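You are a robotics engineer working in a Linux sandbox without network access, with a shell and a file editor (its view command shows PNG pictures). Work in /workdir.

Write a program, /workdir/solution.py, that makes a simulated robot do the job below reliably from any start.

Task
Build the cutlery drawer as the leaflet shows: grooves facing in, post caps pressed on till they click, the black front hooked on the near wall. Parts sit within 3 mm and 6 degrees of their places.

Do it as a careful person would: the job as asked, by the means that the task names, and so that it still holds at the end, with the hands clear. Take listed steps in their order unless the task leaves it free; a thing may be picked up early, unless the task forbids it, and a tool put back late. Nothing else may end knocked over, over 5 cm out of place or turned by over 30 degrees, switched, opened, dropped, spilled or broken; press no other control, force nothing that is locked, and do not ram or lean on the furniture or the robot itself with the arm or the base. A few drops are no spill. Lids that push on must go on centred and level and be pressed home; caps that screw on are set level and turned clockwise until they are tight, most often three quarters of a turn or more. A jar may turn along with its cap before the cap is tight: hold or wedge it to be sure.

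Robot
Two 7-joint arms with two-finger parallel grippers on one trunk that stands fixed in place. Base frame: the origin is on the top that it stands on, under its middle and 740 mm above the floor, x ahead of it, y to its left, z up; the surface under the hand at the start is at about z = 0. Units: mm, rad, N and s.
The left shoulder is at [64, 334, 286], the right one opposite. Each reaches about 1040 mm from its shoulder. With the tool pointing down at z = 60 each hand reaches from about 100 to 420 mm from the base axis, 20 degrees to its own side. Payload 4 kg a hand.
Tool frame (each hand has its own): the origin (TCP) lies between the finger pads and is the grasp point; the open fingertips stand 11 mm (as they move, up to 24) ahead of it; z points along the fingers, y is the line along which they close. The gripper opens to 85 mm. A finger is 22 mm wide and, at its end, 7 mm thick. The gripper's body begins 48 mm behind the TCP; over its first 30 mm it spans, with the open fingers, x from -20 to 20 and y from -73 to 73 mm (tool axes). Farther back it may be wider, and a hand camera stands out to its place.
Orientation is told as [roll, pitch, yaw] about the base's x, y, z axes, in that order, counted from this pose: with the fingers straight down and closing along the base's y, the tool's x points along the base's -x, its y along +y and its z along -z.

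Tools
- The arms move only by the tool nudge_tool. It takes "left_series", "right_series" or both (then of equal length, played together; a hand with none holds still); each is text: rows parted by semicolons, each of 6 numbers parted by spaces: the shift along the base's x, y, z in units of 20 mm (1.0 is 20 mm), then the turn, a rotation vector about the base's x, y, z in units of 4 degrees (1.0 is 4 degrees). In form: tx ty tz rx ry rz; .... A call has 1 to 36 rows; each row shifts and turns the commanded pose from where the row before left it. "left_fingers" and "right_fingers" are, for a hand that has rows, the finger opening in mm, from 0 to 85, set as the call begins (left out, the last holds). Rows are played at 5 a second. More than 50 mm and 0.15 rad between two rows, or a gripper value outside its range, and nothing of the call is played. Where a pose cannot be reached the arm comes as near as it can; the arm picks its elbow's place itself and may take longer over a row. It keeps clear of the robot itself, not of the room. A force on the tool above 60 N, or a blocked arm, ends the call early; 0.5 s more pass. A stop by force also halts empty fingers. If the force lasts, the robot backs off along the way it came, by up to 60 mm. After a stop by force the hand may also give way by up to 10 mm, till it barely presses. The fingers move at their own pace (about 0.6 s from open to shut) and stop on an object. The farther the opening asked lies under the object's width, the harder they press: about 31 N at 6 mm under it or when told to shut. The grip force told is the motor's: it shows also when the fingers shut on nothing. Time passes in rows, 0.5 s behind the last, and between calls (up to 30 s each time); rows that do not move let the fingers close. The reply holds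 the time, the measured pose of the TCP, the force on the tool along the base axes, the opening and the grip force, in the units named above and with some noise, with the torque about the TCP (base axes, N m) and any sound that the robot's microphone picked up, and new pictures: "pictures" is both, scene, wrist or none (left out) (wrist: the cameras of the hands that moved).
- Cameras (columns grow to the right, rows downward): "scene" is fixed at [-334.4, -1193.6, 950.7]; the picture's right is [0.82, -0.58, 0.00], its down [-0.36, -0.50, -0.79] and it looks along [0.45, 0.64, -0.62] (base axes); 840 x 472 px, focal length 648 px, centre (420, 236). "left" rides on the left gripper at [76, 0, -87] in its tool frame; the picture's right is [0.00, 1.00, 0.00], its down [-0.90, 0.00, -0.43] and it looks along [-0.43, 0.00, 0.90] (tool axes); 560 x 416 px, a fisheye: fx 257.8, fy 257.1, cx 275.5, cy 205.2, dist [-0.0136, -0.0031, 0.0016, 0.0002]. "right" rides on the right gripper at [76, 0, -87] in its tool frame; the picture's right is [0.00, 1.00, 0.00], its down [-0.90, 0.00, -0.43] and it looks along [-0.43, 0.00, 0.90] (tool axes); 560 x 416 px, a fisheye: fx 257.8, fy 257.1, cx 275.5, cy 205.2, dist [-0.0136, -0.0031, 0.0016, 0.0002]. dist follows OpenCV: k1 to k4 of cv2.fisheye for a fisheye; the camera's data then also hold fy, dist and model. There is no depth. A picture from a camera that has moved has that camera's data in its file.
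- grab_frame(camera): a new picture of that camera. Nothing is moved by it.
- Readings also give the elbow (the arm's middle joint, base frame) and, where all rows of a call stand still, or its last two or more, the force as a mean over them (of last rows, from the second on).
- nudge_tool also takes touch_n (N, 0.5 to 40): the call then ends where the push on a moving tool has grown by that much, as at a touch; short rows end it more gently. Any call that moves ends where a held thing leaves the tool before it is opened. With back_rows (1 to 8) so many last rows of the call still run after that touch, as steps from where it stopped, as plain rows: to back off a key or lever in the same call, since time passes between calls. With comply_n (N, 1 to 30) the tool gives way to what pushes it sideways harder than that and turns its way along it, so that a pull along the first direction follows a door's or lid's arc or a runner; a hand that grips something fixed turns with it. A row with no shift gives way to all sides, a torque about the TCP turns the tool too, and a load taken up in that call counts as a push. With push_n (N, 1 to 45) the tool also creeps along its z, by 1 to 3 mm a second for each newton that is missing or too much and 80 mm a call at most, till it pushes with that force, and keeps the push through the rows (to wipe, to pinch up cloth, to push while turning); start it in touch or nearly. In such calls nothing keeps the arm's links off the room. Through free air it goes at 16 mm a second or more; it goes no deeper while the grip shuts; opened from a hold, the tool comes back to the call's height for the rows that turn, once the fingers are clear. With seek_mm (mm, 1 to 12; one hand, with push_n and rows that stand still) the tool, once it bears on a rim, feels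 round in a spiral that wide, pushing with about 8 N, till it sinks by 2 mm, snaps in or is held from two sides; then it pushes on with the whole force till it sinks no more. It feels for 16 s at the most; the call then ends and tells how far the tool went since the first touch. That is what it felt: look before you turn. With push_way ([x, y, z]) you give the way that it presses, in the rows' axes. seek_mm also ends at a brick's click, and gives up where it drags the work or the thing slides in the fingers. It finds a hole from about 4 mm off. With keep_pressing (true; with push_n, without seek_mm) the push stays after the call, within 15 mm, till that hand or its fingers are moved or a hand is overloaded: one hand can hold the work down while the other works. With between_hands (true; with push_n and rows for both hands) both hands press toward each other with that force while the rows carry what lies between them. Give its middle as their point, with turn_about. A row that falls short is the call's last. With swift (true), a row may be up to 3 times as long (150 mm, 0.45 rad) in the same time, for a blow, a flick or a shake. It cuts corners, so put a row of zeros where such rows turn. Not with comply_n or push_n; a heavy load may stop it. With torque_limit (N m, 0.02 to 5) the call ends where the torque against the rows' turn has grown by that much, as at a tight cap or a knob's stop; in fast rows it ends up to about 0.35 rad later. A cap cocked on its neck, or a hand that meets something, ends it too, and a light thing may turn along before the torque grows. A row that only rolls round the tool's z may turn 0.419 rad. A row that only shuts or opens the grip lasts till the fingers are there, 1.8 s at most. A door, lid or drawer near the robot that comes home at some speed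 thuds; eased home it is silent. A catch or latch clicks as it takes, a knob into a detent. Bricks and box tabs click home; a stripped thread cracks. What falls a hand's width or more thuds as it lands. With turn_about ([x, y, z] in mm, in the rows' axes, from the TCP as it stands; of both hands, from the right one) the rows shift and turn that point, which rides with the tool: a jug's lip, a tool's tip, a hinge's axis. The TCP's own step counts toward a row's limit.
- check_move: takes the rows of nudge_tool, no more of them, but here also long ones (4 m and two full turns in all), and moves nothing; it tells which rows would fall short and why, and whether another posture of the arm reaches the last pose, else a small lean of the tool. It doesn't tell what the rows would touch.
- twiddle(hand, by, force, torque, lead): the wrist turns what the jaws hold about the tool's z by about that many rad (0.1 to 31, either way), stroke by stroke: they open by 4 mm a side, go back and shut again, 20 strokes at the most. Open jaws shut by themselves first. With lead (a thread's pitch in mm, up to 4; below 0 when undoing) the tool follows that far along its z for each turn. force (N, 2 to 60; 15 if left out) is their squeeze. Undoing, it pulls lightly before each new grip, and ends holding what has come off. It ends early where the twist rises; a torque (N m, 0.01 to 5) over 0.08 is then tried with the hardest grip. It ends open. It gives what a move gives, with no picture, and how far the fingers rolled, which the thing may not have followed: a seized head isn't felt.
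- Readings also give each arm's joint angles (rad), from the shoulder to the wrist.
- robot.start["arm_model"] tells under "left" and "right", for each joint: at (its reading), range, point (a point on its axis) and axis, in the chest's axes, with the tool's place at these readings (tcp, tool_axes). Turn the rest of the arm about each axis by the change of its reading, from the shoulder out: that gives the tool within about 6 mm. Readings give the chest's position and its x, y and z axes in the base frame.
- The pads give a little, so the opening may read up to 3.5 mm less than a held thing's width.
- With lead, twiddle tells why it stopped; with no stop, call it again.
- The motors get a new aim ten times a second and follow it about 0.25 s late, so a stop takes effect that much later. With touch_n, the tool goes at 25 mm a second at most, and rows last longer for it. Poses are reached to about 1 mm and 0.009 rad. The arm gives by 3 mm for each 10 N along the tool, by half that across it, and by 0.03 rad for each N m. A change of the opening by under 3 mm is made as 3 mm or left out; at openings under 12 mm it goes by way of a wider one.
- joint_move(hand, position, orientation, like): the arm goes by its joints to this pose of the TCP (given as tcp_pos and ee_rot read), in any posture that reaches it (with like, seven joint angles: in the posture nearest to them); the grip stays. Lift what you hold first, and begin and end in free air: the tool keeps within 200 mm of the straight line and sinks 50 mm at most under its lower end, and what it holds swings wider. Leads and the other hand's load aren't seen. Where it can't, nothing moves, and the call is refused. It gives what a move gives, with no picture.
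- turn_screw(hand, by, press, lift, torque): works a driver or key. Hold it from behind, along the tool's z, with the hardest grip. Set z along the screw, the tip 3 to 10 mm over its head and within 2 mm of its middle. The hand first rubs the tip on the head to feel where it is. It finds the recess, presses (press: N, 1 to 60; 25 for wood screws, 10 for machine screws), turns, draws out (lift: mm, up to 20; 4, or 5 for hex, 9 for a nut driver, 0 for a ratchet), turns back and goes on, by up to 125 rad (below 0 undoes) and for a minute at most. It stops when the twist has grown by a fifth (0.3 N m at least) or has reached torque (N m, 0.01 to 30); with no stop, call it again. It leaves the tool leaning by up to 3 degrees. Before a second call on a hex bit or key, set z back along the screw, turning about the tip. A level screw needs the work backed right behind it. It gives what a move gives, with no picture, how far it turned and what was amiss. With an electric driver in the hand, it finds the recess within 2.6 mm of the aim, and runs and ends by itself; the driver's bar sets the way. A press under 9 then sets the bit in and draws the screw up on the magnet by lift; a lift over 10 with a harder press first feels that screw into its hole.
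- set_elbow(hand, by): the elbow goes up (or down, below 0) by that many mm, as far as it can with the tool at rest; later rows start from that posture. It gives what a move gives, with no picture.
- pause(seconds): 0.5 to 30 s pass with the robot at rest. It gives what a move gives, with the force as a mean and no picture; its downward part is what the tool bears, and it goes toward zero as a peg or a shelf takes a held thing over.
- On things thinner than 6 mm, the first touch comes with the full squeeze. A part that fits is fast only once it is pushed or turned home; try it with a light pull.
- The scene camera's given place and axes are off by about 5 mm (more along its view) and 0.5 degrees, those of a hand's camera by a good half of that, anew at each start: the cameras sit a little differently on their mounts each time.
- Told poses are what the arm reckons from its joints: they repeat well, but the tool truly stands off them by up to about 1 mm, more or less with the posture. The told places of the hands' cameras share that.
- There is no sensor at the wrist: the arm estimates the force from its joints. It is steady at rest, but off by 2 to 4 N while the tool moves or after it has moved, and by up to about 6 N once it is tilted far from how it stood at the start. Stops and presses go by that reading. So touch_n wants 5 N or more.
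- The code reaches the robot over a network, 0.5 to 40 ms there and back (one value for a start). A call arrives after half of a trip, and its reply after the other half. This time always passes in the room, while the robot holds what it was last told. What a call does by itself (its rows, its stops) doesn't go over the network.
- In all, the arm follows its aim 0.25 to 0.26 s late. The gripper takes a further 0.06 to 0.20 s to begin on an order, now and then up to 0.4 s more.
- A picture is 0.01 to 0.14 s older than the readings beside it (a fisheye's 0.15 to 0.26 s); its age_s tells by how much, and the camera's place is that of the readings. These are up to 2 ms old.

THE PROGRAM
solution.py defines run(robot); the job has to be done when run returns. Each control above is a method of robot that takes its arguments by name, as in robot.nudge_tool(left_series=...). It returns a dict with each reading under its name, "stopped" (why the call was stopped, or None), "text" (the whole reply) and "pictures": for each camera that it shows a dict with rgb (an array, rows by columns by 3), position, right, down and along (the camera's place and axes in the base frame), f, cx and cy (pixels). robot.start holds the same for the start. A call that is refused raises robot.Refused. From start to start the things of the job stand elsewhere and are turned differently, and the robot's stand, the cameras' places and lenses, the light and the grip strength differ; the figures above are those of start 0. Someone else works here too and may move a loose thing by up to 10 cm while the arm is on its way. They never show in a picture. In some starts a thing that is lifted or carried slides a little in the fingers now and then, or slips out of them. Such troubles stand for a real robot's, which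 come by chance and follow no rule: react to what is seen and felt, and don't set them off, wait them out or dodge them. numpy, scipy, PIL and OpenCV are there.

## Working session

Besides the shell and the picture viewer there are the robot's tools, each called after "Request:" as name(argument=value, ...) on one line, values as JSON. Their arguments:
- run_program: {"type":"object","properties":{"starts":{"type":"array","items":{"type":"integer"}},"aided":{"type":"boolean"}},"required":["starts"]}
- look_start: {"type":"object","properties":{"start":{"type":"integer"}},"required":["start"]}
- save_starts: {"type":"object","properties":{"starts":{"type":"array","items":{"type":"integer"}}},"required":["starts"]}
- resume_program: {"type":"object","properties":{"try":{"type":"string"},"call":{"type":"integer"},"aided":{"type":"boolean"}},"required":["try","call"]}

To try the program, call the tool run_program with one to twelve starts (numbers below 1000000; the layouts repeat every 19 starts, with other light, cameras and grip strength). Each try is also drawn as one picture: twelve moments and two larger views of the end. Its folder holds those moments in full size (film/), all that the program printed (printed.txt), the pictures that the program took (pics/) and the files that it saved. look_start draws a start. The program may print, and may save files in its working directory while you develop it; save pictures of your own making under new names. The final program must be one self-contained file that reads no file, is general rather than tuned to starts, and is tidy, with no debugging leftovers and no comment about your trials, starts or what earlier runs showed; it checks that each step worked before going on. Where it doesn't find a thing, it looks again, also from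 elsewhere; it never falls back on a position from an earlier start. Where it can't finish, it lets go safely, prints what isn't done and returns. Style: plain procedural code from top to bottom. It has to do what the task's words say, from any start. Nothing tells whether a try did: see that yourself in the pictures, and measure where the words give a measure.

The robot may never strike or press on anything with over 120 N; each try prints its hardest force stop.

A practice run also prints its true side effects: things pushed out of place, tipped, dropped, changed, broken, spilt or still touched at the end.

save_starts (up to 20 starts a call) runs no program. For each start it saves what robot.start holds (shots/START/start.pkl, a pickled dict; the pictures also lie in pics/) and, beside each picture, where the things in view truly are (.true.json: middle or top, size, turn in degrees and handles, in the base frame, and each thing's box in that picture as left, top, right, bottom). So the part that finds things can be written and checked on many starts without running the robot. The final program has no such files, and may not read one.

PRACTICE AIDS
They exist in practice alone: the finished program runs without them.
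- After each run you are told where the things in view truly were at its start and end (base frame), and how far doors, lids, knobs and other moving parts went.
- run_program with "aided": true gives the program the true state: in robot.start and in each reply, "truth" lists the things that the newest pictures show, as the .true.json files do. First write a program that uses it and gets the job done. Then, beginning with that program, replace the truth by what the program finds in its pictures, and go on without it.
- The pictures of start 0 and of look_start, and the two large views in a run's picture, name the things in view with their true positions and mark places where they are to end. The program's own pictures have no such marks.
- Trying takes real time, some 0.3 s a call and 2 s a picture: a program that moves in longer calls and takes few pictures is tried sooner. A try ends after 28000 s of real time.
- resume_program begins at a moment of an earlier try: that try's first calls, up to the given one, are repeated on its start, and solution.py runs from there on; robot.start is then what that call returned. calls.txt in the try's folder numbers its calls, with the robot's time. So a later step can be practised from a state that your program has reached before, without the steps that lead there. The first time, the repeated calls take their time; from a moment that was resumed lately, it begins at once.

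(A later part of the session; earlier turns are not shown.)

Request:
run_program(starts=[78,79,80,81,82,83,84,85,86,87,88,89], aided=true)

```text
start 78: the program ran to its end; ended at 1095 s after 550 calls; force stops 0; side effects: none; picture: runs/020_start78/film.png
truly, at the start (base frame, mm): long drawer wall middle [290.0, 45.0, 34.0], turned -90.0 degrees; short drawer wall middle [260.0, -480.0, 34.0], turned 180.0 degrees; drawer bin middle [282.0, -768.0, 28.0], turned 160.0 degrees; long drawer wall middle [345.0, 45.0, 34.0], turned -90.0 degrees; short drawer wall middle [260.0, -524.0, 34.0], turned 180.0 degrees; drawer bin middle [400.0, -728.0, 28.0], turned -41.0 degrees; long divider middle [400.0, 45.0, 25.0], turned -90.0 degrees; cross divider middle [260.0, -568.0, 25.0], turned 0.0 degrees; cross divider middle [260.0, -612.0, 25.0], turned 0.0 degrees; cross divider middle [260.0, -656.0, 25.0], turned 0.0 degrees; hook-on drawer front middle [212.0, 45.0, 44.0], turned -90.0 degrees; post cap middle [152.0, -159.0, 8.0], turned -87.0 degrees; post cap middle [164.0, -234.0, 8.0], turned -113.0 degrees; post cap middle [121.0, -265.0, 8.0], turned -90.0 degrees; post cap middle [186.0, -358.0, 8.0], turned -61.0 degrees; drawer leaflet middle [568.0, 23.0, 133.0], turned -91.0 degrees
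truly, at the end (base frame, mm): long drawer wall middle [430.0, -281.0, 42.0], turned -90.0 degrees; short drawer wall middle [340.0, -151.0, 42.0], turned 0.0 degrees; drawer bin middle [296.0, -249.0, 40.0], turned -90.0 degrees; long drawer wall middle [249.0, -281.0, 42.0], turned 90.0 degrees; short drawer wall middle [339.0, -411.0, 42.0], turned -180.0 degrees; drawer bin middle [383.0, -313.0, 40.0], turned -90.0 degrees; long divider middle [339.0, -281.0, 33.0], turned -90.0 degrees; cross divider middle [340.0, -346.0, 33.0], turned 0.0 degrees; cross divider middle [340.0, -281.0, 33.0], turned 0.0 degrees; cross divider middle [340.0, -218.0, 33.0], turned 0.0 degrees; hook-on drawer front middle [226.0, -282.0, 47.0], turned -90.0 degrees; post cap middle [250.0, -411.0, 80.0], turned -177.0 degrees; post cap middle [250.0, -151.0, 80.0], turned -110.0 degrees; post cap middle [430.0, -411.0, 80.0], turned -149.0 degrees; cold lever middle [292.0, 518.0, 15.0], turned -98.0 degrees; light leaflet middle [576.0, 565.0, 133.0], turned 90.0 degrees

start 79: the program ran to its end; ended at 1690 s after 855 calls; force stops 0; side effects: none; picture: runs/020_start79/film.png
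truly, at the start (base frame, mm): long drawer wall middle [290.0, 45.0, 34.0], turned -90.0 degrees; short drawer wall middle [260.0, -480.0, 34.0], turned 180.0 degrees; drawer bin middle [424.0, -491.0, 28.0], turned -11.0 degrees; long drawer wall middle [345.0, 45.0, 34.0], turned -90.0 degrees; short drawer wall middle [260.0, -524.0, 34.0], turned 180.0 degrees; drawer bin middle [386.0, -774.0, 28.0], turned -27.0 degrees; long divider middle [400.0, 45.0, 25.0], turned -90.0 degrees; cross divider middle [260.0, -568.0, 25.0], turned 0.0 degrees; cross divider middle [260.0, -612.0, 25.0], turned 0.0 degrees; cross divider middle [260.0, -656.0, 25.0], turned 0.0 degrees; hook-on drawer front middle [212.0, 45.0, 44.0], turned -90.0 degrees; post cap middle [108.0, -201.0, 8.0], turned -162.0 degrees; post cap middle [195.0, -216.0, 8.0], turned -79.0 degrees; post cap middle [146.0, -303.0, 8.0], turned -84.0 degrees; post cap middle [162.0, -416.0, 8.0], turned -121.0 degrees; drawer leaflet middle [569.0, -70.0, 133.0], turned -94.0 degrees
truly, at the end (base frame, mm): long drawer wall middle [431.0, -280.0, 42.0], turned -90.0 degrees; short drawer wall middle [341.0, -150.0, 42.0], turned 0.0 degrees; drawer bin middle [297.0, -248.0, 40.0], turned 90.0 degrees; long drawer wall middle [250.0, -279.0, 42.0], turned 90.0 degrees; short drawer wall middle [341.0, -411.0, 42.0], turned 180.0 degrees; drawer bin middle [386.0, -312.0, 40.0], turned -90.0 degrees; long divider middle [341.0, -280.0, 33.0], turned -90.0 degrees; cross divider middle [340.0, -344.0, 33.0], turned 0.0 degrees; cross divider middle [341.0, -280.0, 33.0], turned 0.0 degrees; cross divider middle [341.0, -216.0, 33.0], turned 0.0 degrees; hook-on drawer front middle [227.0,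 -281.0, 48.0], turned -90.0 degrees; post cap middle [430.0, -411.0, 81.0], turned 50.0 degrees; post cap middle [251.0, -151.0, 80.0], turned -80.0 degrees; post cap middle [431.0, -151.0, 80.0], turned -28.0 degrees; post cap middle [250.0, -411.0, 80.0], turned -148.0 degrees; gooseneck spout middle [425.0, 489.0, 95.0], turned 0.0 degrees

start 80: the program ran to its end; ended at 885 s after 443 calls; force stops 0; side effects: none; picture: runs/020_start80/film.png
truly, at the start (base frame, mm): long drawer wall middle [340.0, 495.0, 34.0], turned -90.0 degrees; short drawer wall middle [310.0, -30.0, 34.0], turned 180.0 degrees; drawer bin middle [442.0, -95.0, 28.0], turned -1.0 degrees; long drawer wall middle [395.0, 495.0, 34.0], turned -90.0 degrees; short drawer wall middle [310.0, -74.0, 34.0], turned 180.0 degrees; drawer bin middle [153.0, -211.0, 28.0], turned -90.0 degrees; long divider middle [450.0, 495.0, 25.0], turned -90.0 degrees; cross divider middle [310.0, -118.0, 25.0], turned 0.0 degrees; cross divider middle [310.0, -162.0, 25.0], turned 0.0 degrees; cross divider middle [310.0, -206.0, 25.0], turned 0.0 degrees; hook-on drawer front middle [262.0, 495.0, 44.0], turned -90.0 degrees; post cap middle [226.0, 284.0, 8.0], turned -103.0 degrees; post cap middle [186.0, 221.0, 8.0], turned -55.0 degrees; post cap middle [260.0, 53.0, 8.0], turned -96.0 degrees; post cap middle [154.0, 131.0, 8.0], turned -96.0 degrees; drawer leaflet middle [618.0, 455.0, 133.0], turned -90.0 degrees
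truly, at the end (base frame, mm): long drawer wall middle [299.0, 168.0, 42.0], turned 90.0 degrees; short drawer wall middle [389.0, 39.0, 42.0], turned -180.0 degrees; drawer bin middle [346.0, 200.0, 40.0], turned 90.0 degrees; long drawer wall middle [480.0, 169.0, 42.0], turned -90.0 degrees; short drawer wall middle [390.0, 300.0, 42.0], turned 0.0 degrees; drawer bin middle [434.0, 137.0, 40.0], turned -90.0 degrees; long divider middle [390.0, 169.0, 33.0], turned -90.0 degrees; cross divider middle [390.0, 232.0, 33.0], turned 0.0 degrees; cross divider middle [390.0, 168.0, 33.0], turned 0.0 degrees; cross divider middle [390.0, 105.0, 33.0], turned 0.0 degrees; hook-on drawer front middle [276.0, 169.0, 47.0], turned -90.0 degrees; post cap middle [480.0, 40.0, 80.0], turned -133.0 degrees; post cap middle [300.0, 39.0, 80.0], turned -82.0 degrees; post cap middle [299.0, 299.0, 80.0], turned 24.0 degrees; post cap middle [479.0, 300.0, 80.0], turned -93.0 degrees; side sprayer middle [473.0, 800.0, 73.0], turned -90.0 degrees

start 81: the program ran to its end; ended at 1286 s after 657 calls; force stops 0; side effects: none; picture: runs/020_start81/film.png
truly, at the start (base frame, mm): long drawer wall middle [290.0, 545.0, 34.0], turned -90.0 degrees; short drawer wall middle [260.0, 20.0, 34.0], turned 180.0 degrees; drawer bin middle [14.0, 123.0, 28.0], turned -39.0 degrees; long drawer wall middle [345.0, 545.0, 34.0], turned -90.0 degrees; short drawer wall middle [260.0, -24.0, 34.0], turned 180.0 degrees; drawer bin middle [415.0, -135.0, 28.0], turned -157.0 degrees; long divider middle [400.0, 545.0, 25.0], turned -90.0 degrees; cross divider middle [260.0, -68.0, 25.0], turned 0.0 degrees; cross divider middle [260.0, -112.0, 25.0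], turned 0.0 degrees; cross divider middle [260.0, -156.0, 25.0], turned 0.0 degrees; hook-on drawer front middle [212.0, 545.0, 44.0], turned -90.0 degrees; post cap middle [194.0, 288.0, 8.0], turned -56.0 degrees; post cap middle [122.0, 232.0, 8.0], turned -64.0 degrees; post cap middle [192.0, 204.0, 8.0], turned -114.0 degrees; post cap middle [132.0, 178.0, 8.0], turned 116.0 degrees; carton leaflet middle [576.0, -15.0, 133.0], turned 90.0 degrees
truly, at the end (base frame, mm): long drawer wall middle [250.0, 220.0, 42.0], turned 90.0 degrees; short drawer wall middle [339.0, 89.0, 42.0], turned 180.0 degrees; drawer bin middle [297.0, 252.0, 40.0], turned -90.0 degrees; long drawer wall middle [431.0, 219.0, 42.0], turned -90.0 degrees; short drawer wall middle [342.0, 350.0, 42.0], turned 0.0 degrees; drawer bin middle [385.0, 189.0, 40.0], turned -90.0 degrees; long divider middle [340.0, 220.0, 33.0], turned -91.0 degrees; cross divider middle [340.0, 156.0, 33.0], turned 0.0 degrees; cross divider middle [341.0, 284.0, 33.0], turned 0.0 degrees; cross divider middle [340.0, 220.0, 33.0], turned 0.0 degrees; hook-on drawer front middle [227.0, 220.0, 48.0], turned -90.0 degrees; post cap middle [430.0, 89.0, 80.0], turned -86.0 degrees; post cap middle [251.0, 350.0, 80.0], turned -93.0 degrees; post cap middle [250.0, 90.0, 80.0], turned -117.0 degrees; post cap middle [431.0, 349.0, 80.0], turned -133.0 degrees; side sprayer middle [423.0, 850.0, 73.0], turned -90.0 degrees

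start 82: the program ran to its end; ended at 953 s after 492 calls; force stops 0; side effects: none; picture: runs/020_start82/film.png
truly, at the start (base frame, mm): long drawer wall middle [340.0, 495.0, 34.0], turned -90.0 degrees; short drawer wall middle [310.0, -30.0, 34.0], turned 180.0 degrees; drawer bin middle [290.0, -308.0, 28.0], turned -108.0 degrees; long drawer wall middle [395.0, 495.0, 34.0], turned -90.0 degrees; short drawer wall middle [310.0, -74.0, 34.0], turned 180.0 degrees; drawer bin middle [455.0, -91.0, 28.0], turned 21.0 degrees; long divider middle [450.0, 495.0, 25.0], turned -90.0 degrees; cross divider middle [310.0, -118.0, 25.0], turned 0.0 degrees; cross divider middle [310.0, -162.0, 25.0], turned 0.0 degrees; cross divider middle [310.0, -206.0, 25.0], turned 0.0 degrees; hook-on drawer front middle [262.0, 495.0, 44.0], turned -90.0 degrees; post cap middle [225.0, 283.0, 8.0], turned -93.0 degrees; post cap middle [200.0, 222.0, 8.0], turned -83.0 degrees; post cap middle [261.0, 240.0, 8.0], turned -92.0 degrees; post cap middle [164.0, 103.0, 8.0], turned -114.0 degrees; drawer leaflet middle [626.0, 472.0, 133.0], turned -93.0 degrees
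truly, at the end (base frame, mm): long drawer wall middle [299.0, 169.0, 42.0], turned 90.0 degrees; short drawer wall middle [389.0, 39.0, 42.0], turned 180.0 degrees; drawer bin middle [346.0, 202.0, 40.0], turned 90.0 degrees; long drawer wall middle [480.0, 168.0, 42.0], turned -90.0 degrees; short drawer wall middle [390.0, 300.0, 42.0], turned 0.0 degrees; drawer bin middle [434.0, 138.0, 40.0], turned 90.0 degrees; long divider middle [389.0, 168.0, 33.0], turned -90.0 degrees; cross divider middle [390.0, 233.0, 33.0], turned 0.0 degrees; cross divider middle [389.0, 105.0, 33.0], turned 0.0 degrees; cross divider middle [389.0, 169.0, 33.0], turned 0.0 degrees; hook-on drawer front middle [275.0, 169.0, 47.0], turned -90.0 degrees; post cap middle [479.0, 39.0, 80.0], turned -125.0 degrees; post cap middle [300.0, 299.0, 80.0], turned -138.0 degrees; post cap middle [299.0, 39.0, 80.0], turned -92.0 degrees; post cap middle [480.0, 299.0, 80.0], turned -24.0 degrees; side sprayer middle [473.0, 800.0, 73.0], turned -90.0 degrees

start 83: the program ran to its end; ended at 1067 s after 567 calls; force stops 0; side effects: dr cap is still touched; picture: runs/020_start83/film.png
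truly, at the start (base frame, mm): long drawer wall middle [290.0, 45.0, 34.0], turned -90.0 degrees; short drawer wall middle [260.0, -480.0, 34.0], turned 180.0 degrees; drawer bin middle [416.0, -493.0, 28.0], turned -174.0 degrees; long drawer wall middle [345.0, 45.0, 34.0], turned -90.0 degrees; short drawer wall middle [260.0, -524.0, 34.0], turned 180.0 degrees; drawer bin middle [323.0, -748.0, 28.0], turned -81.0 degrees; long divider middle [400.0, 45.0, 25.0], turned -90.0 degrees; cross divider middle [260.0, -568.0, 25.0], turned 0.0 degrees; cross divider middle [260.0, -612.0, 25.0], turned 0.0 degrees; cross divider middle [260.0, -656.0, 25.0], turned 0.0 degrees; hook-on drawer front middle [212.0, 45.0, 44.0], turned -90.0 degrees; post cap middle [145.0, -170.0, 8.0], turned -56.0 degrees; post cap middle [162.0, -232.0, 8.0], turned -77.0 degrees; post cap middle [108.0, -254.0, 8.0], turned 173.0 degrees; post cap middle [185.0, -336.0, 8.0], turned -95.0 degrees; drawer leaflet middle [576.0, -10.0, 133.0], turned -95.0 degrees
truly, at the end (base frame, mm): long drawer wall middle [430.0, -280.0, 42.0], turned -90.0 degrees; short drawer wall middle [340.0, -149.0, 42.0], turned 0.0 degrees; drawer bin middle [296.0, -248.0, 40.0], turned -90.0 degrees; long drawer wall middle [249.0, -280.0, 42.0], turned 90.0 degrees; short drawer wall middle [339.0, -410.0, 42.0], turned 180.0 degrees; drawer bin middle [384.0, -311.0, 40.0], turned -90.0 degrees; long divider middle [340.0, -280.0, 33.0], turned -90.0 degrees; cross divider middle [339.0, -344.0, 33.0], turned 0.0 degrees; cross divider middle [340.0, -280.0, 33.0], turned 180.0 degrees; cross divider middle [341.0, -216.0, 33.0], turned 0.0 degrees; hook-on drawer front middle [212.0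, 45.0, 44.0], turned -90.0 degrees; post cap middle [146.0, -170.0, 8.0], turned -47.0 degrees; post cap middle [430.0, -150.0, 80.0], turned -18.0 degrees; post cap middle [429.0, -410.0, 80.0], turned -28.0 degrees; post cap middle [349.0, 619.0, 313.0], turned -52.0 degrees; gooseneck spout middle [425.0, 489.0, 95.0], turned 0.0 degrees
Not done: the left hand did not get there (it fell short)
Not built in: post cap, post cap, front
Not done: the left hand did not get there (it fell short)

start 84: the program ran to its end; ended at 972 s after 546 calls; force stops 0; side effects: none; picture: runs/020_start84/film.png
truly, at the start (base frame, mm): long drawer wall middle [290.0, 45.0, 34.0], turned -90.0 degrees; short drawer wall middle [260.0, -480.0, 34.0], turned 180.0 degrees; drawer bin middle [413.0, -540.0, 28.0], turned -84.0 degrees; long drawer wall middle [345.0, 45.0, 34.0], turned -90.0 degrees; short drawer wall middle [260.0, -524.0, 34.0], turned 180.0 degrees; drawer bin middle [253.0, -754.0, 28.0], turned -67.0 degrees; long divider middle [400.0, 45.0, 25.0], turned -90.0 degrees; cross divider middle [260.0, -568.0, 25.0], turned 0.0 degrees; cross divider middle [260.0, -612.0, 25.0], turned 0.0 degrees; cross divider middle [260.0, -656.0, 25.0], turned 0.0 degrees; hook-on drawer front middle [212.0, 45.0, 44.0], turned -90.0 degrees; post cap middle [142.0, -183.0, 8.0], turned -72.0 degrees; post cap middle [208.0, -260.0, 8.0], turned -95.0 degrees; post cap middle [127.0, -231.0, 8.0], turned -22.0 degrees; post cap middle [138.0, -389.0, 8.0], turned 156.0 degrees; drawer leaflet middle [584.0, 16.0, 133.0], turned -91.0 degrees
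truly, at the end (base frame, mm): long drawer wall middle [430.0, -281.0, 42.0], turned -90.0 degrees; short drawer wall middle [339.0, -151.0, 42.0], turned 0.0 degrees; drawer bin middle [421.0, -539.0, 28.0], turned -80.0 degrees; long drawer wall middle [249.0, -280.0, 42.0], turned 90.0 degrees; short drawer wall middle [340.0, -411.0, 42.0], turned -180.0 degrees; drawer bin middle [253.0, -754.0, 28.0], turned -67.0 degrees; long divider middle [340.0, -281.0, 33.0], turned -90.0 degrees; cross divider middle [293.0, -569.0, 25.0], turned -1.0 degrees; cross divider middle [266.0, -612.0, 25.0], turned -1.0 degrees; cross divider middle [260.0, -656.0, 25.0], turned 0.0 degrees; hook-on drawer front middle [212.0, 45.0, 44.0], turned -90.0 degrees; post cap middle [142.0, -183.0, 8.0], turned -72.0 degrees; post cap middle [208.0, -260.0, 8.0], turned -95.0 degrees; post cap middle [127.0, -231.0, 8.0], turned -22.0 degrees; post cap middle [138.0, -389.0, 8.0], turned 156.0 degrees; gooseneck spout middle [425.0, 489.0, 95.0], turned 0.0 degrees
Not done: the cross divider has slid in the fingers
Not built in: cross divider, cross divider, cross divider, bin, bin, post cap, post cap, post cap, post cap, front

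start 85: the program ran to its end; ended at 988 s after 519 calls; force stops 0; side effects: none; picture: runs/020_start85/film.png
truly, at the start (base frame, mm): long drawer wall middle [340.0, 495.0, 34.0], turned -90.0 degrees; short drawer wall middle [310.0, -30.0, 34.0], turned 180.0 degrees; drawer bin middle [448.0, -88.0, 28.0], turned 1.0 degrees; long drawer wall middle [395.0, 495.0, 34.0], turned -90.0 degrees; short drawer wall middle [310.0, -74.0, 34.0], turned 180.0 degrees; drawer bin middle [460.0, -310.0, 28.0], turned 167.0 degrees; long divider middle [450.0, 495.0, 25.0], turned -90.0 degrees; cross divider middle [310.0, -118.0, 25.0], turned 0.0 degrees; cross divider middle [310.0, -162.0, 25.0], turned 0.0 degrees; cross divider middle [310.0, -206.0, 25.0], turned 0.0 degrees; hook-on drawer front middle [262.0, 495.0, 44.0], turned -90.0 degrees; post cap middle [161.0, 169.0, 8.0], turned -54.0 degrees; post cap middle [235.0, 280.0, 8.0], turned -95.0 degrees; post cap middle [245.0, 85.0, 8.0], turned -60.0 degrees; post cap middle [183.0, 56.0, 8.0], turned 136.0 degrees; drawer bottom middle [390.0, 170.0, 40.0], turned -90.0 degrees
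truly, at the end (base frame, mm): long drawer wall middle [299.0, 169.0, 42.0], turned 90.0 degrees; short drawer wall middle [389.0, 39.0, 42.0], turned -180.0 degrees; drawer bin middle [346.0, 201.0, 40.0], turned 90.0 degrees; long drawer wall middle [480.0, 169.0, 42.0], turned -90.0 degrees; short drawer wall middle [390.0, 299.0, 42.0], turned 0.0 degrees; drawer bin middle [434.0, 138.0, 40.0], turned -90.0 degrees; long divider middle [389.0, 169.0, 33.0], turned -90.0 degrees; cross divider middle [389.0, 233.0, 33.0], turned 0.0 degrees; cross divider middle [389.0, 105.0, 33.0], turned 0.0 degrees; cross divider middle [389.0, 170.0, 33.0], turned 0.0 degrees; hook-on drawer front middle [275.0, 170.0, 47.0], turned -90.0 degrees; post cap middle [300.0, 300.0, 80.0], turned -139.0 degrees; post cap middle [479.0, 39.0, 80.0], turned -125.0 degrees; post cap middle [480.0, 299.0, 80.0], turned -1.0 degrees; post cap middle [299.0, 40.0, 80.0], turned 109.0 degrees; side sprayer middle [473.0, 800.0, 73.0], turned -90.0 degrees

start 86: the program ran to its end; ended at 933 s after 474 calls; force stops 0; side effects: none; picture: runs/020_start86/film.png
truly, at the start (base frame, mm): long drawer wall middle [340.0, 495.0, 34.0], turned -90.0 degrees; short drawer wall middle [310.0, -30.0, 34.0], turned 180.0 degrees; drawer bin middle [375.0, -308.0, 28.0], turned -91.0 degrees; long drawer wall middle [395.0, 495.0, 34.0], turned -90.0 degrees; short drawer wall middle [310.0, -74.0, 34.0], turned 180.0 degrees; drawer bin middle [462.0, -172.0, 28.0], turned -52.0 degrees; long divider middle [450.0, 495.0, 25.0], turned -90.0 degrees; cross divider middle [310.0, -118.0, 25.0], turned 0.0 degrees; cross divider middle [310.0, -162.0,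 25.0], turned 0.0 degrees; cross divider middle [310.0, -206.0, 25.0], turned 0.0 degrees; hook-on drawer front middle [262.0, 495.0, 44.0], turned -90.0 degrees; post cap middle [137.0, 142.0, 8.0], turned -5.0 degrees; post cap middle [236.0, 276.0, 8.0], turned -84.0 degrees; post cap middle [185.0, 169.0, 8.0], turned -104.0 degrees; post cap middle [247.0, 190.0, 8.0], turned -104.0 degrees; drawer bottom middle [390.0, 170.0, 40.0], turned -90.0 degrees
truly, at the end (base frame, mm): long drawer wall middle [300.0, 171.0, 42.0], turned 90.0 degrees; short drawer wall middle [389.0, 40.0, 42.0], turned 180.0 degrees; drawer bin middle [434.0, 140.0, 40.0], turned -90.0 degrees; long drawer wall middle [480.0, 170.0, 42.0], turned -90.0 degrees; short drawer wall middle [391.0, 301.0, 42.0], turned 0.0 degrees; drawer bin middle [346.0, 202.0, 40.0], turned -90.0 degrees; long divider middle [390.0, 171.0, 33.0], turned -90.0 degrees; cross divider middle [390.0, 234.0, 33.0], turned 0.0 degrees; cross divider middle [389.0, 106.0, 33.0], turned 0.0 degrees; cross divider middle [389.0, 171.0, 33.0], turned 0.0 degrees; hook-on drawer front middle [276.0, 171.0, 47.0], turned -90.0 degrees; post cap middle [480.0, 301.0, 80.0], turned 57.0 degrees; post cap middle [300.0, 41.0, 80.0], turned -114.0 degrees; post cap middle [300.0, 301.0, 80.0], turned -146.0 degrees; post cap middle [480.0, 41.0, 80.0], turned -134.0 degrees; side sprayer middle [473.0, 800.0, 73.0], turned -90.0 degrees

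start 87: the program ran to its end; ended at 840 s after 431 calls; force stops 0; side effects: none; picture: runs/020_start87/film.png
truly, at the start (base frame, mm): long drawer wall middle [340.0, 495.0, 34.0], turned -90.0 degrees; short drawer wall middle [310.0, -30.0, 34.0], turned 180.0 degrees; drawer bin middle [472.0, -185.0, 28.0], turned 9.0 degrees; long drawer wall middle [395.0, 495.0, 34.0], turned -90.0 degrees; short drawer wall middle [310.0, -74.0, 34.0], turned 180.0 degrees; drawer bin middle [387.0, -320.0, 28.0], turned -179.0 degrees; long divider middle [450.0, 495.0, 25.0], turned -90.0 degrees; cross divider middle [310.0, -118.0, 25.0], turned 0.0 degrees; cross divider middle [310.0, -162.0, 25.0], turned 0.0 degrees; cross divider middle [310.0, -206.0, 25.0], turned 0.0 degrees; hook-on drawer front middle [262.0, 495.0, 44.0], turned -90.0 degrees; post cap middle [178.0, 145.0, 8.0], turned -99.0 degrees; post cap middle [242.0, 233.0, 8.0], turned -143.0 degrees; post cap middle [251.0, 129.0, 8.0], turned -76.0 degrees; post cap middle [214.0, 63.0, 8.0], turned -129.0 degrees; drawer leaflet middle [633.0, 410.0, 133.0], turned -86.0 degrees
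truly, at the end (base frame, mm): long drawer wall middle [299.0, 171.0, 42.0], turned 90.0 degrees; short drawer wall middle [388.0, 39.0, 42.0], turned 180.0 degrees; drawer bin middle [346.0, 203.0, 40.0], turned 90.0 degrees; long drawer wall middle [480.0, 170.0, 42.0], turned -90.0 degrees; short drawer wall middle [390.0, 300.0, 42.0], turned 0.0 degrees; drawer bin middle [433.0, 138.0, 40.0], turned -90.0 degrees; long divider middle [390.0, 170.0, 33.0], turned -90.0 degrees; cross divider middle [390.0, 234.0, 33.0], turned 0.0 degrees; cross divider middle [389.0, 106.0, 33.0], turned 0.0 degrees; cross divider middle [389.0, 170.0, 33.0], turned 0.0 degrees; hook-on drawer front middle [275.0, 171.0, 47.0], turned -90.0 degrees; post cap middle [300.0, 300.0, 80.0], turned -129.0 degrees; post cap middle [479.0, 40.0, 80.0], turned -173.0 degrees; post cap middle [480.0, 300.0, 80.0], turned -47.0 degrees; post cap middle [299.0, 40.0, 80.0], turned -130.0 degrees; side sprayer middle [473.0, 800.0, 73.0], turned -90.0 degrees

start 88: the program ran to its end; ended at 997 s after 512 calls; force stops 0; side effects: none; picture: runs/020_start88/film.png
truly, at the start (base frame, mm): long drawer wall middle [340.0, 495.0, 34.0], turned -90.0 degrees; short drawer wall middle [310.0, -30.0, 34.0], turned 180.0 degrees; drawer bin middle [464.0, -142.0, 28.0], turned -84.0 degrees; long drawer wall middle [394.0, 460.0, 34.0], turned -90.0 degrees; short drawer wall middle [310.0, -74.0, 34.0], turned 180.0 degrees; drawer bin middle [448.0, -282.0, 28.0], turned -180.0 degrees; long divider middle [450.0, 495.0, 25.0], turned -90.0 degrees; cross divider middle [310.0, -118.0, 25.0], turned 0.0 degrees; cross divider middle [310.0, -162.0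, 25.0], turned 0.0 degrees; cross divider middle [310.0, -206.0, 25.0], turned 0.0 degrees; hook-on drawer front middle [262.0, 495.0, 44.0], turned -90.0 degrees; post cap middle [161.0, 238.0, 8.0], turned -84.0 degrees; post cap middle [239.0, 241.0, 8.0], turned 156.0 degrees; post cap middle [189.0, 178.0, 8.0], turned -96.0 degrees; post cap middle [213.0, 37.0, 8.0], turned -101.0 degrees; drawer leaflet middle [634.0, 400.0, 133.0], turned -95.0 degrees
truly, at the end (base frame, mm): long drawer wall middle [299.0, 169.0, 42.0], turned 90.0 degrees; short drawer wall middle [389.0, 39.0, 42.0], turned 180.0 degrees; drawer bin middle [346.0, 202.0, 40.0], turned -90.0 degrees; long drawer wall middle [479.0, 169.0, 42.0], turned -90.0 degrees; short drawer wall middle [389.0, 300.0, 42.0], turned 0.0 degrees; drawer bin middle [433.0, 138.0, 40.0], turned -90.0 degrees; long divider middle [389.0, 169.0, 33.0], turned -90.0 degrees; cross divider middle [389.0, 234.0, 33.0], turned 0.0 degrees; cross divider middle [389.0, 105.0, 33.0], turned 0.0 degrees; cross divider middle [389.0, 169.0, 33.0], turned 0.0 degrees; hook-on drawer front middle [276.0, 169.0, 48.0], turned -90.0 degrees; post cap middle [299.0, 300.0, 80.0], turned -142.0 degrees; post cap middle [479.0, 40.0, 80.0], turned 127.0 degrees; post cap middle [299.0, 40.0, 80.0], turned -124.0 degrees; post cap middle [479.0, 300.0, 80.0], turned -41.0 degrees; side sprayer middle [473.0, 800.0, 73.0], turned -90.0 degrees

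start 89: the program ran to its end; ended at 1389 s after 706 calls; force stops 0; side effects: none; picture: runs/020_start89/film.png
truly, at the start (base frame, mm): long drawer wall middle [340.0, 495.0, 34.0], turned -90.0 degrees; short drawer wall middle [310.0, -30.0, 34.0], turned 180.0 degrees; drawer bin middle [462.0, -76.0, 28.0], turned 19.0 degrees; long drawer wall middle [395.0, 495.0, 34.0], turned -90.0 degrees; short drawer wall middle [310.0, -74.0, 34.0], turned 180.0 degrees; drawer bin middle [346.0, -304.0, 28.0], turned 165.0 degrees; long divider middle [450.0, 495.0, 25.0], turned -90.0 degrees; cross divider middle [310.0, -118.0, 25.0], turned 0.0 degrees; cross divider middle [310.0, -162.0, 25.0], turned 0.0 degrees; cross divider middle [310.0, -206.0, 25.0], turned 0.0 degrees; hook-on drawer front middle [262.0, 495.0, 44.0], turned -90.0 degrees; post cap middle [193.0, 260.0, 8.0], turned -90.0 degrees; post cap middle [171.0, 165.0, 8.0], turned -93.0 degrees; post cap middle [242.0, 152.0, 8.0], turned -122.0 degrees; post cap middle [260.0, 219.0, 8.0], turned -4.0 degrees; drawer bottom middle [390.0, 170.0, 40.0], turned -90.0 degrees
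truly, at the end (base frame, mm): long drawer wall middle [299.0, 169.0, 42.0], turned 90.0 degrees; short drawer wall middle [389.0, 39.0, 42.0], turned 180.0 degrees; drawer bin middle [346.0, 201.0, 40.0], turned 90.0 degrees; long drawer wall middle [480.0, 169.0, 42.0], turned -90.0 degrees; short drawer wall middle [390.0, 299.0, 42.0], turned 0.0 degrees; drawer bin middle [434.0, 138.0, 40.0], turned -90.0 degrees; long divider middle [390.0, 169.0, 33.0], turned -90.0 degrees; cross divider middle [390.0, 233.0, 33.0], turned 0.0 degrees; cross divider middle [390.0, 170.0, 33.0], turned 0.0 degrees; cross divider middle [389.0, 105.0, 33.0], turned 0.0 degrees; hook-on drawer front middle [276.0, 169.0, 48.0], turned -90.0 degrees; post cap middle [300.0, 39.0, 80.0], turned -120.0 degrees; post cap middle [300.0, 299.0, 80.0], turned -153.0 degrees; post cap middle [480.0, 299.0, 80.0], turned -62.0 degrees; deck flange middle [335.0, 825.0, 7.0], turned -90.0 degrees; trim bell middle [250.0, 825.0, 17.0], turned -90.0 degrees
```

```bash
cd /workdir; python dev/ev2.py 020_start
```

```text
--- 020_start78
0 lw t84: <<the right hand did not get there (stopped in row 1 (right hand): the held thing left the tool>> 
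   v23 L lw[373 -127 40] (-6 -0 84) s1.18 T d[0 0 0] t5 z0-83 R:lw r10 sd1 
   v27 L lw[290 46 33] (0 -0 90) s1.16 T d[0 0 0] t0 z4-64
5 cd t524: <<cd does not go into its place>> sd-2
--- 020_start79
0 lw t82: <<lw has slid in the fingers>> <<lw is not in the fingers>> 
   v26 L lw[289 43 33] (-0 -0 90) s1.13 T d[0 0 -1] t0 z4-64 <<lw does not go into its place>> sd5
5 cd t557: <<cd does not go into its place>> sd-2 <<cd has slid in the fingers>> sd-0
6 cd t733: <<cd has slid in the fingers>> sd-0 <<cd does not go into its place>> sd-2 <<cd has slid in the fingers>> sd-0
11 pc t1200: <<pc is not in the fingers>> 
   v110 L pc[179 -335 6] (-1 6 83) s1.1 T d[0 -1 -1] t0 z0-15 <<pc does not go into its place>> <<pc is stuck>> 
   v116 L pc[430 -414 83] (43 -35 28) s0.75 
   v120 L pc[430 -410 80] (-0 -4 86) s0.94 
   v128 L pc[432 -414 84] (-56 22 25) s0.77 
   v132 L pc[431 -414 84] (35 -43 26) s0.76 
   v136 L pc[179 -335 7] (0 3 87) s0.65 
   v140 L pc[179 -335 6] (-0 -2 88) s0.66 
   v144 L pc[330 -630 8] (12 1 -78) s-0.05 
   v148 L pc[308 -668 7] (-1 11 79) s-0.04 T d[-122 -258 -73] t0 z73-88
--- 020_start80
--- 020_start81
7 cd t490: <<cd does not go into its place>> sd-6 <<cd does not go into its place>> sd3
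8 b t682: <<b is not in the fingers>> 
   v71 L b[26 133 27] (-0 0 90) s1.25 T d[0 0 -1] t0 z0-56
9 b t875: <<b is not in the fingers>> 
   v83 L b[407 -74 27] (-0 -0 90) s1.29 T d[1 0 -1] t0 z0-56
10 pc t991: <<pc does not go into its place>> sd-4 <<pc does not go into its place>> sd-4
--- 020_start82
4 ld t309: <<ld has slid in the fingers>> sd1
8 b t587: <<the fingers met something on their way to b>> 
   v67 L b[417 -139 28] (0 0 89) s1.26 T d[0 -1 0] t0 z0-56
--- 020_start83
5 cd t383: <<cd is not in the fingers>> 
   v48 L cd[263 -614 24] (0 11 79) s1.15 T d[1 0 -1] t11 z4-46 R:cd r6 sd-1 
   v52 L cd[260 -612 24] (0 -0 90) s1.14 T d[1 0 -1] t0 z4-46 <<cd has slid in the fingers>> sd-1 <<cd has slid in the fingers>> sd1
11 pc t922: <<pc does not go into its place>> sd-5
12 pc t1014: <<the left hand did not get there (it fell short)>> <<the left hand did not get there (it fell short)>> <<the left hand did not get there (it fell short)>> <<the left hand did not get there (it fell short)>> <<the left hand did not get there (it fell short)>> <<the left hand did not get there (it fell short)>> <<the left hand did not get there (it fell short)>> <<the left hand did not get there (it fell short)>> <<the left hand did not get there (it fell short)>> <<the left hand did not get there (it fell short)>> <<the left hand did not get there (it fell short)>> <<the left hand did not get there (it fell short)>>
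--- 020_start84
5 cd t379: <<cd has slid in the fingers>> sd-0 <<cd has slid in the fingers>> sd-1 <<cd has slid in the fingers>> sd-0 <<cd has slid in the fingers>> sd-0 <<cd has slid in the fingers>> sd-1 <<cd has slid in the fingers>> sd-0 <<cd has slid in the fingers>> sd-1 <<cd has slid in the fingers>> sd-1 <<cd has slid in the fingers>> sd-1 <<cd has slid in the fingers>> sd-1 <<cd does not go into its place>> sd-3 <<cd has slid in the fingers>> sd-0
--- 020_start85
9 b t599: <<b is not in the fingers>> 
   v66 L b[480 -255 28] (0 0 90) s1.27 T d[0 -1 0] t0 z0-56
13 pc t843: <<pc does not go into its place>> sd-5 <<pc does not go into its place>> sd-5
--- 020_start86
12 pc t744: <<pc is not in the fingers>> 
   v75 L pc[201 266 7] (-4 2 86) s1.04 T d[0 0 0] t0 z0-15
--- 020_start87
--- 020_start88
5 cd t361: <<cd is not in the fingers>> 
   v48 L cd[311 -206 24] (0 0 90) s1.07 T d[0 0 0] t0 z4-46
7 cd t554: <<cd is not in the fingers>> 
   v67 L cd[312 -117 24] (-0 -0 90) s1.1 T d[0 0 0] t0 z4-46
--- 020_start89
2 sw t203: <<sw is not in the fingers>> 
   v33 L sw[309 -54 31] (0 -53 37) s1.18 T d[0 0 0] t54 z10-53 R:sw l10 <<the fingers met something on their way to the fallen sw>> 
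   v37 L sw[309 -54 31] (-0 -53 37) s1.08 T d[0 1 0] t54 z10-53 R:sw l10 sd-1 
   v41 L sw[158 37 30] (0 0 90) s1.32 T d[0 -1 0] t0 z0-60 
   v45 L sw[310 -57 34] (0 -39 51) s1.27 T d[0 0 -1] t40 z9-62 R:sw l10 sd-1 
   v49 L sw[310 -74 33] (0 -0 90) s1.17 T d[0 1 0] t0 z4-64
9 b t894: <<b is not in the fingers>> 
   v91 L b[247 -294 27] (-0 0 90) s1.29 T d[0 0 0] t0 z0-56 <<the left hand did not get there (stopped in row 9 (left hand): the held thing left the tool>> 
   v100 L b[302 -110 27] (1 89 -0) s1.23 T d[0 -1 -1] t90 z0-55 R:b r56 R:b l55 sd-0 
   v104 L b[425 -349 27] (-0 0 90) s1.29 T d[0 0 0] t0 z0-56
```

```bash
cd /workdir; for k in 78 79 81 82 83 84; do echo "--- $k"; grep -E "^=====|# sag|# shift|# pre |take_aim true|# pushed|# lowered|TROUBLE|# held" runs/020_start$k/log.txt | awk '/=====/{p=($3=="cross"||$4=="divider"||0)} p' | sed -E 's/ +/ /g' | grep -vE "held|view" | cut -c1-150 | head -60; done | head -150
```

```text
--- 78
===== 4 long divider 472.6 cpu 37
# pre long divider right [399.32 44.94 3.95 0. 0. 1.57] [ 0. 0. -42.26 0. 0. 0. ] 6.0
# shift [1. 0.8 0.6]
# sag 5.95
# shift [-0.5 -0.7 -1. ]
# pushed [1.7 5.2] -9.03
# lowered 0 0.57 False
===== 5 cross divider 524.0 cpu 38
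# pre cross divider right [ 259.48 -567.25 3.98 0. 0. -0. ] [ 21. 0. -44.26 0. 0. 0. ] 6.0
# shift [-0.3 -0. -0.4]
# sag 0.02
# shift [-0. -4. -4.]
# pushed [-0.1 0.1] -8.9
# lowered 21 34.37 True
# TROUBLE the cross divider does not go into its place
# pre cross divider right [ 265.27 -567.91 3.99 0. 0. -0.01] [ 21. 0. -44.26 0. 0. 0. ] 6.0
# shift [-0. 0.2 0.1]
# sag -0.21
# shift [-0. 0.1 -0. ]
# pushed [1.7 0.1] -10.8
# pushed [-0.3 -0.4] -10.2
# lowered 0 -0.1 False
===== 6 cross divider 651.8 cpu 40
# pre cross divider right [ 259.18 -611.1 4. 0. 0. -0. ] [ 21. 0. -44.26 0. 0. 0. ] 6.0
# shift [-4. -0.1 0.1]
# sag -0.65
# shift [-4. 0.1 -4. ]
# pushed [-2.6 -2.1] -11.12
# pushed [-3.1 0.9] -9.19
# lowered 0 0.16 False
===== 7 cross divider 712.1 cpu 42
# pre cross divider right [ 259.6 -655.56 3.99 0. 0. -0. ] [ 18.89 0. -45.13 -0. 0.09 0. ] 6.0
# shift [0.1 0.5 0.2]
# sag -0.42
# shift [-0.2 0.3 -0.1]
# pushed [ 0.9 -0.8] -10.66
# pushed [-0.9 1.5] -10.19
# lowered 0 -0.23 False
--- 79
===== 4 long divider 506.4 cpu 32
# pre long divider right [400.23 44.9 3.96 0. 0. 1.57] [ 0. 0. -42.26 0. 0. 0. ] 6.0
# shift [0.2 0. 0.3]
# sag 5.16
# shift [-0.6 -0.8 -0.5]
# pushed [0.9 2.4] -9.32
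# lowered 0 0.18 False
===== 5 cross divider 557.7 cpu 33
# pre cross divider right [ 259.88 -612.59 4.01 0. 0. -0. ] [ 21. 0. -44.26 0. 0. 0. ] 6.0
# shift [-3.8 -0.1 0. ]
# sag 0.01
# shift [-3.8 -3.8 -4. ]
# pushed [-1.1 -0.3] -9.43
# lowered 21 34.87 True
# TROUBLE the cross divider does not go into its place
# pre cross divider right [ 259.7 -568.52 3.99 0. 0. 0. ] [ 21. 0. -44.26 0. 0. 0. ] 6.0
# shift [-4. -0.3 -3.8]
# sag -3.36
# TROUBLE the cross divider has slid in the fingers
# pre cross divider right [ 264.06 -569.27 3.99 0. 0. -0. ] [ 21. 0. -44.26 0. 0. 0. ] 6.0
# shift [-0.4 -0.3 -0.2]
# sag 0.19
# shift [-0. -0. 0.1]
# pushed [1.3 0.5] -10.72
# pushed [0.1 1.5] -10.43
# lowered 0 -0.23 False
===== 6 cross divider 733.3 cpu 36
# pre cross divider right [ 266.46 -612.72 4.01 0. 0. 0. ] [ 21. 0. -44.26 0. 0. 0. ] 6.0
# shift [-4. 0.1 -3.8]
# sag -2.76
# TROUBLE the cross divider has slid in the fingers
# pre cross divider right [ 269.81 -612.47 4.01 0. 0. 0. ] [ 21. 0. -44.26 0. 0. 0. ] 6.0
# shift [-3.7 -3.4 -3.6]
# sag -2.21
# shift [-0.1 0.1 -0. ]
# pushed [-0.2 -3. ] -10.1
# lowered 21 34.4 True
# TROUBLE the cross divider does not go into its place
# pre cross divider right [ 274.91 -613. 4.01 0. 0. 0. ] [ 21. 0. -44.26 0. 0. 0. ] 6.0
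# shift [-3.8 -3.8 -3.8]
# sag -3.36
# TROUBLE the cross divider has slid in the fingers
# pre cross divider right [ 279.75 -613.44 3.99 0. 0. 0. ] [ 21. 0. -44.26 0. 0. 0. ] 6.0
# shift [-0.7 -0.5 -0.3]
# sag -0.36
# shift [-0.2 -0.1 0.1]
# pushed [-0.9 -2.1] -10.8
# pushed [-0.1 1.1] -10.41
# lowered 0 -0.09 False
===== 7 cross divider 958.4 cpu 40
# pre cross divider right [ 260.41 -656.13 3.99 0. 0. -0. ] [ 18.89 0. -45.13 -0. 0.09 0. ] 6.0
# shift [-0.2 -0.4 -0.1]
# sag 0.09
# shift [-0.1 -0.2 0.1]
# pushed [1.6 0.8] -10.97
# pushed [-0.2 0.6] -9.81
# lowered 0 -0.11 False
--- 81
===== 4 long divider 298.5 cpu 24
# pre long divider left [400.7 544.86 3.98 0. 0. 1.57] [ -0. 0. -42.26 -0. 0. -3.14] 6.0
# shift [-0.2 -0.2 -0.1]
# sag 3.08
# shift [-0.3 -0.3 -0.2]
# pushed [ 2.6 -2.1] -9.2
# lowered 0 0.7 False
===== 5 cross divider 349.3 cpu 25
# pre cross divider right [261.08 -67.51 4. 0. 0. -0. ] [ 17.2 0. -45.69 0. 0.16 0. ] 6.0
# shift [0.1 0.3 0.2]
# sag -0.12
# shift [-0. 0.2 -0. ]
# pushed [ 0.4 -3.3] -10.57
# pushed [-0.8 0.7] -9.47
# lowered 0 0.17 False
===== 6 cross divider 418.9 cpu 26
# pre cross divider left [ 260.07 -156.5 4.01 0. 0. -0. ] [ 18.89 0. -45.13 -0. 0.09 0. ] 6.0
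# shift [0.6 1.1 0.4]
# sag -0.39
# shift [-0. 0.5 -0.1]
# pushed [-0.2 -0.1] -10.85
# pushed [ 0.2 -0.3] -9.65
# lowered 0 0.25 False
===== 7 cross divider 490.8 cpu 27
# pre cross divider left [ 260.97 -112.45 4. 0. 0. 0. ] [ 21. 0. -44.26 0. 0. 0. ] 6.0
# shift [-0.3 -0.7 -0.5]
# sag -0.54
# shift [-3.8 -0.1 -4. ]
# pushed [-2. -0.2] -10.49
# lowered 21 34.46 True
# TROUBLE the cross divider does not go into its place
# pre cross divider left [ 265.47 -111.47 4. 0. 0. 0.01] [ 21. 0. -44.26 0. 0. 0. ] 6.0
# shift [-0.3 -0.4 -0.3]
# sag 6.47
# shift [-0.5 -0.7 -0.5]
# pushed [1.7 0.1] -9.41
# lowered 21 47.11 True
# TROUBLE the cross divider does not go into its place
# pre cross divider left [ 266.53 -112.07 4.01 0. 0. 0.01] [ 21. 0. -44.26 0. 0. 0. ] 6.0
# shift [-0.3 -0.1 -0.1]
# sag -0.8
# shift [-0.1 -0. -4. ]
# pushed [ 1.2 -1.6] -9.95
# pushed [-0.6 1.1] -9.41
# lowered 0 0.49 False
--- 82
===== 4 long divider 309.0 cpu 23
# pre long divider left [449.13 494.36 3.95 0. 0. 1.57] [ -0. 0. -42.26 -0. 0. -3.14] 6.0
# shift [1.5 1.4 1.2]
# sag 14.94
# TROUBLE the long divider has slid in the fingers
# pre long divider left [449.76 496.95 3.97 0. 0. 1.56] [ -0. 0. -42.26 -0. 0. -3.14] 6.0
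```

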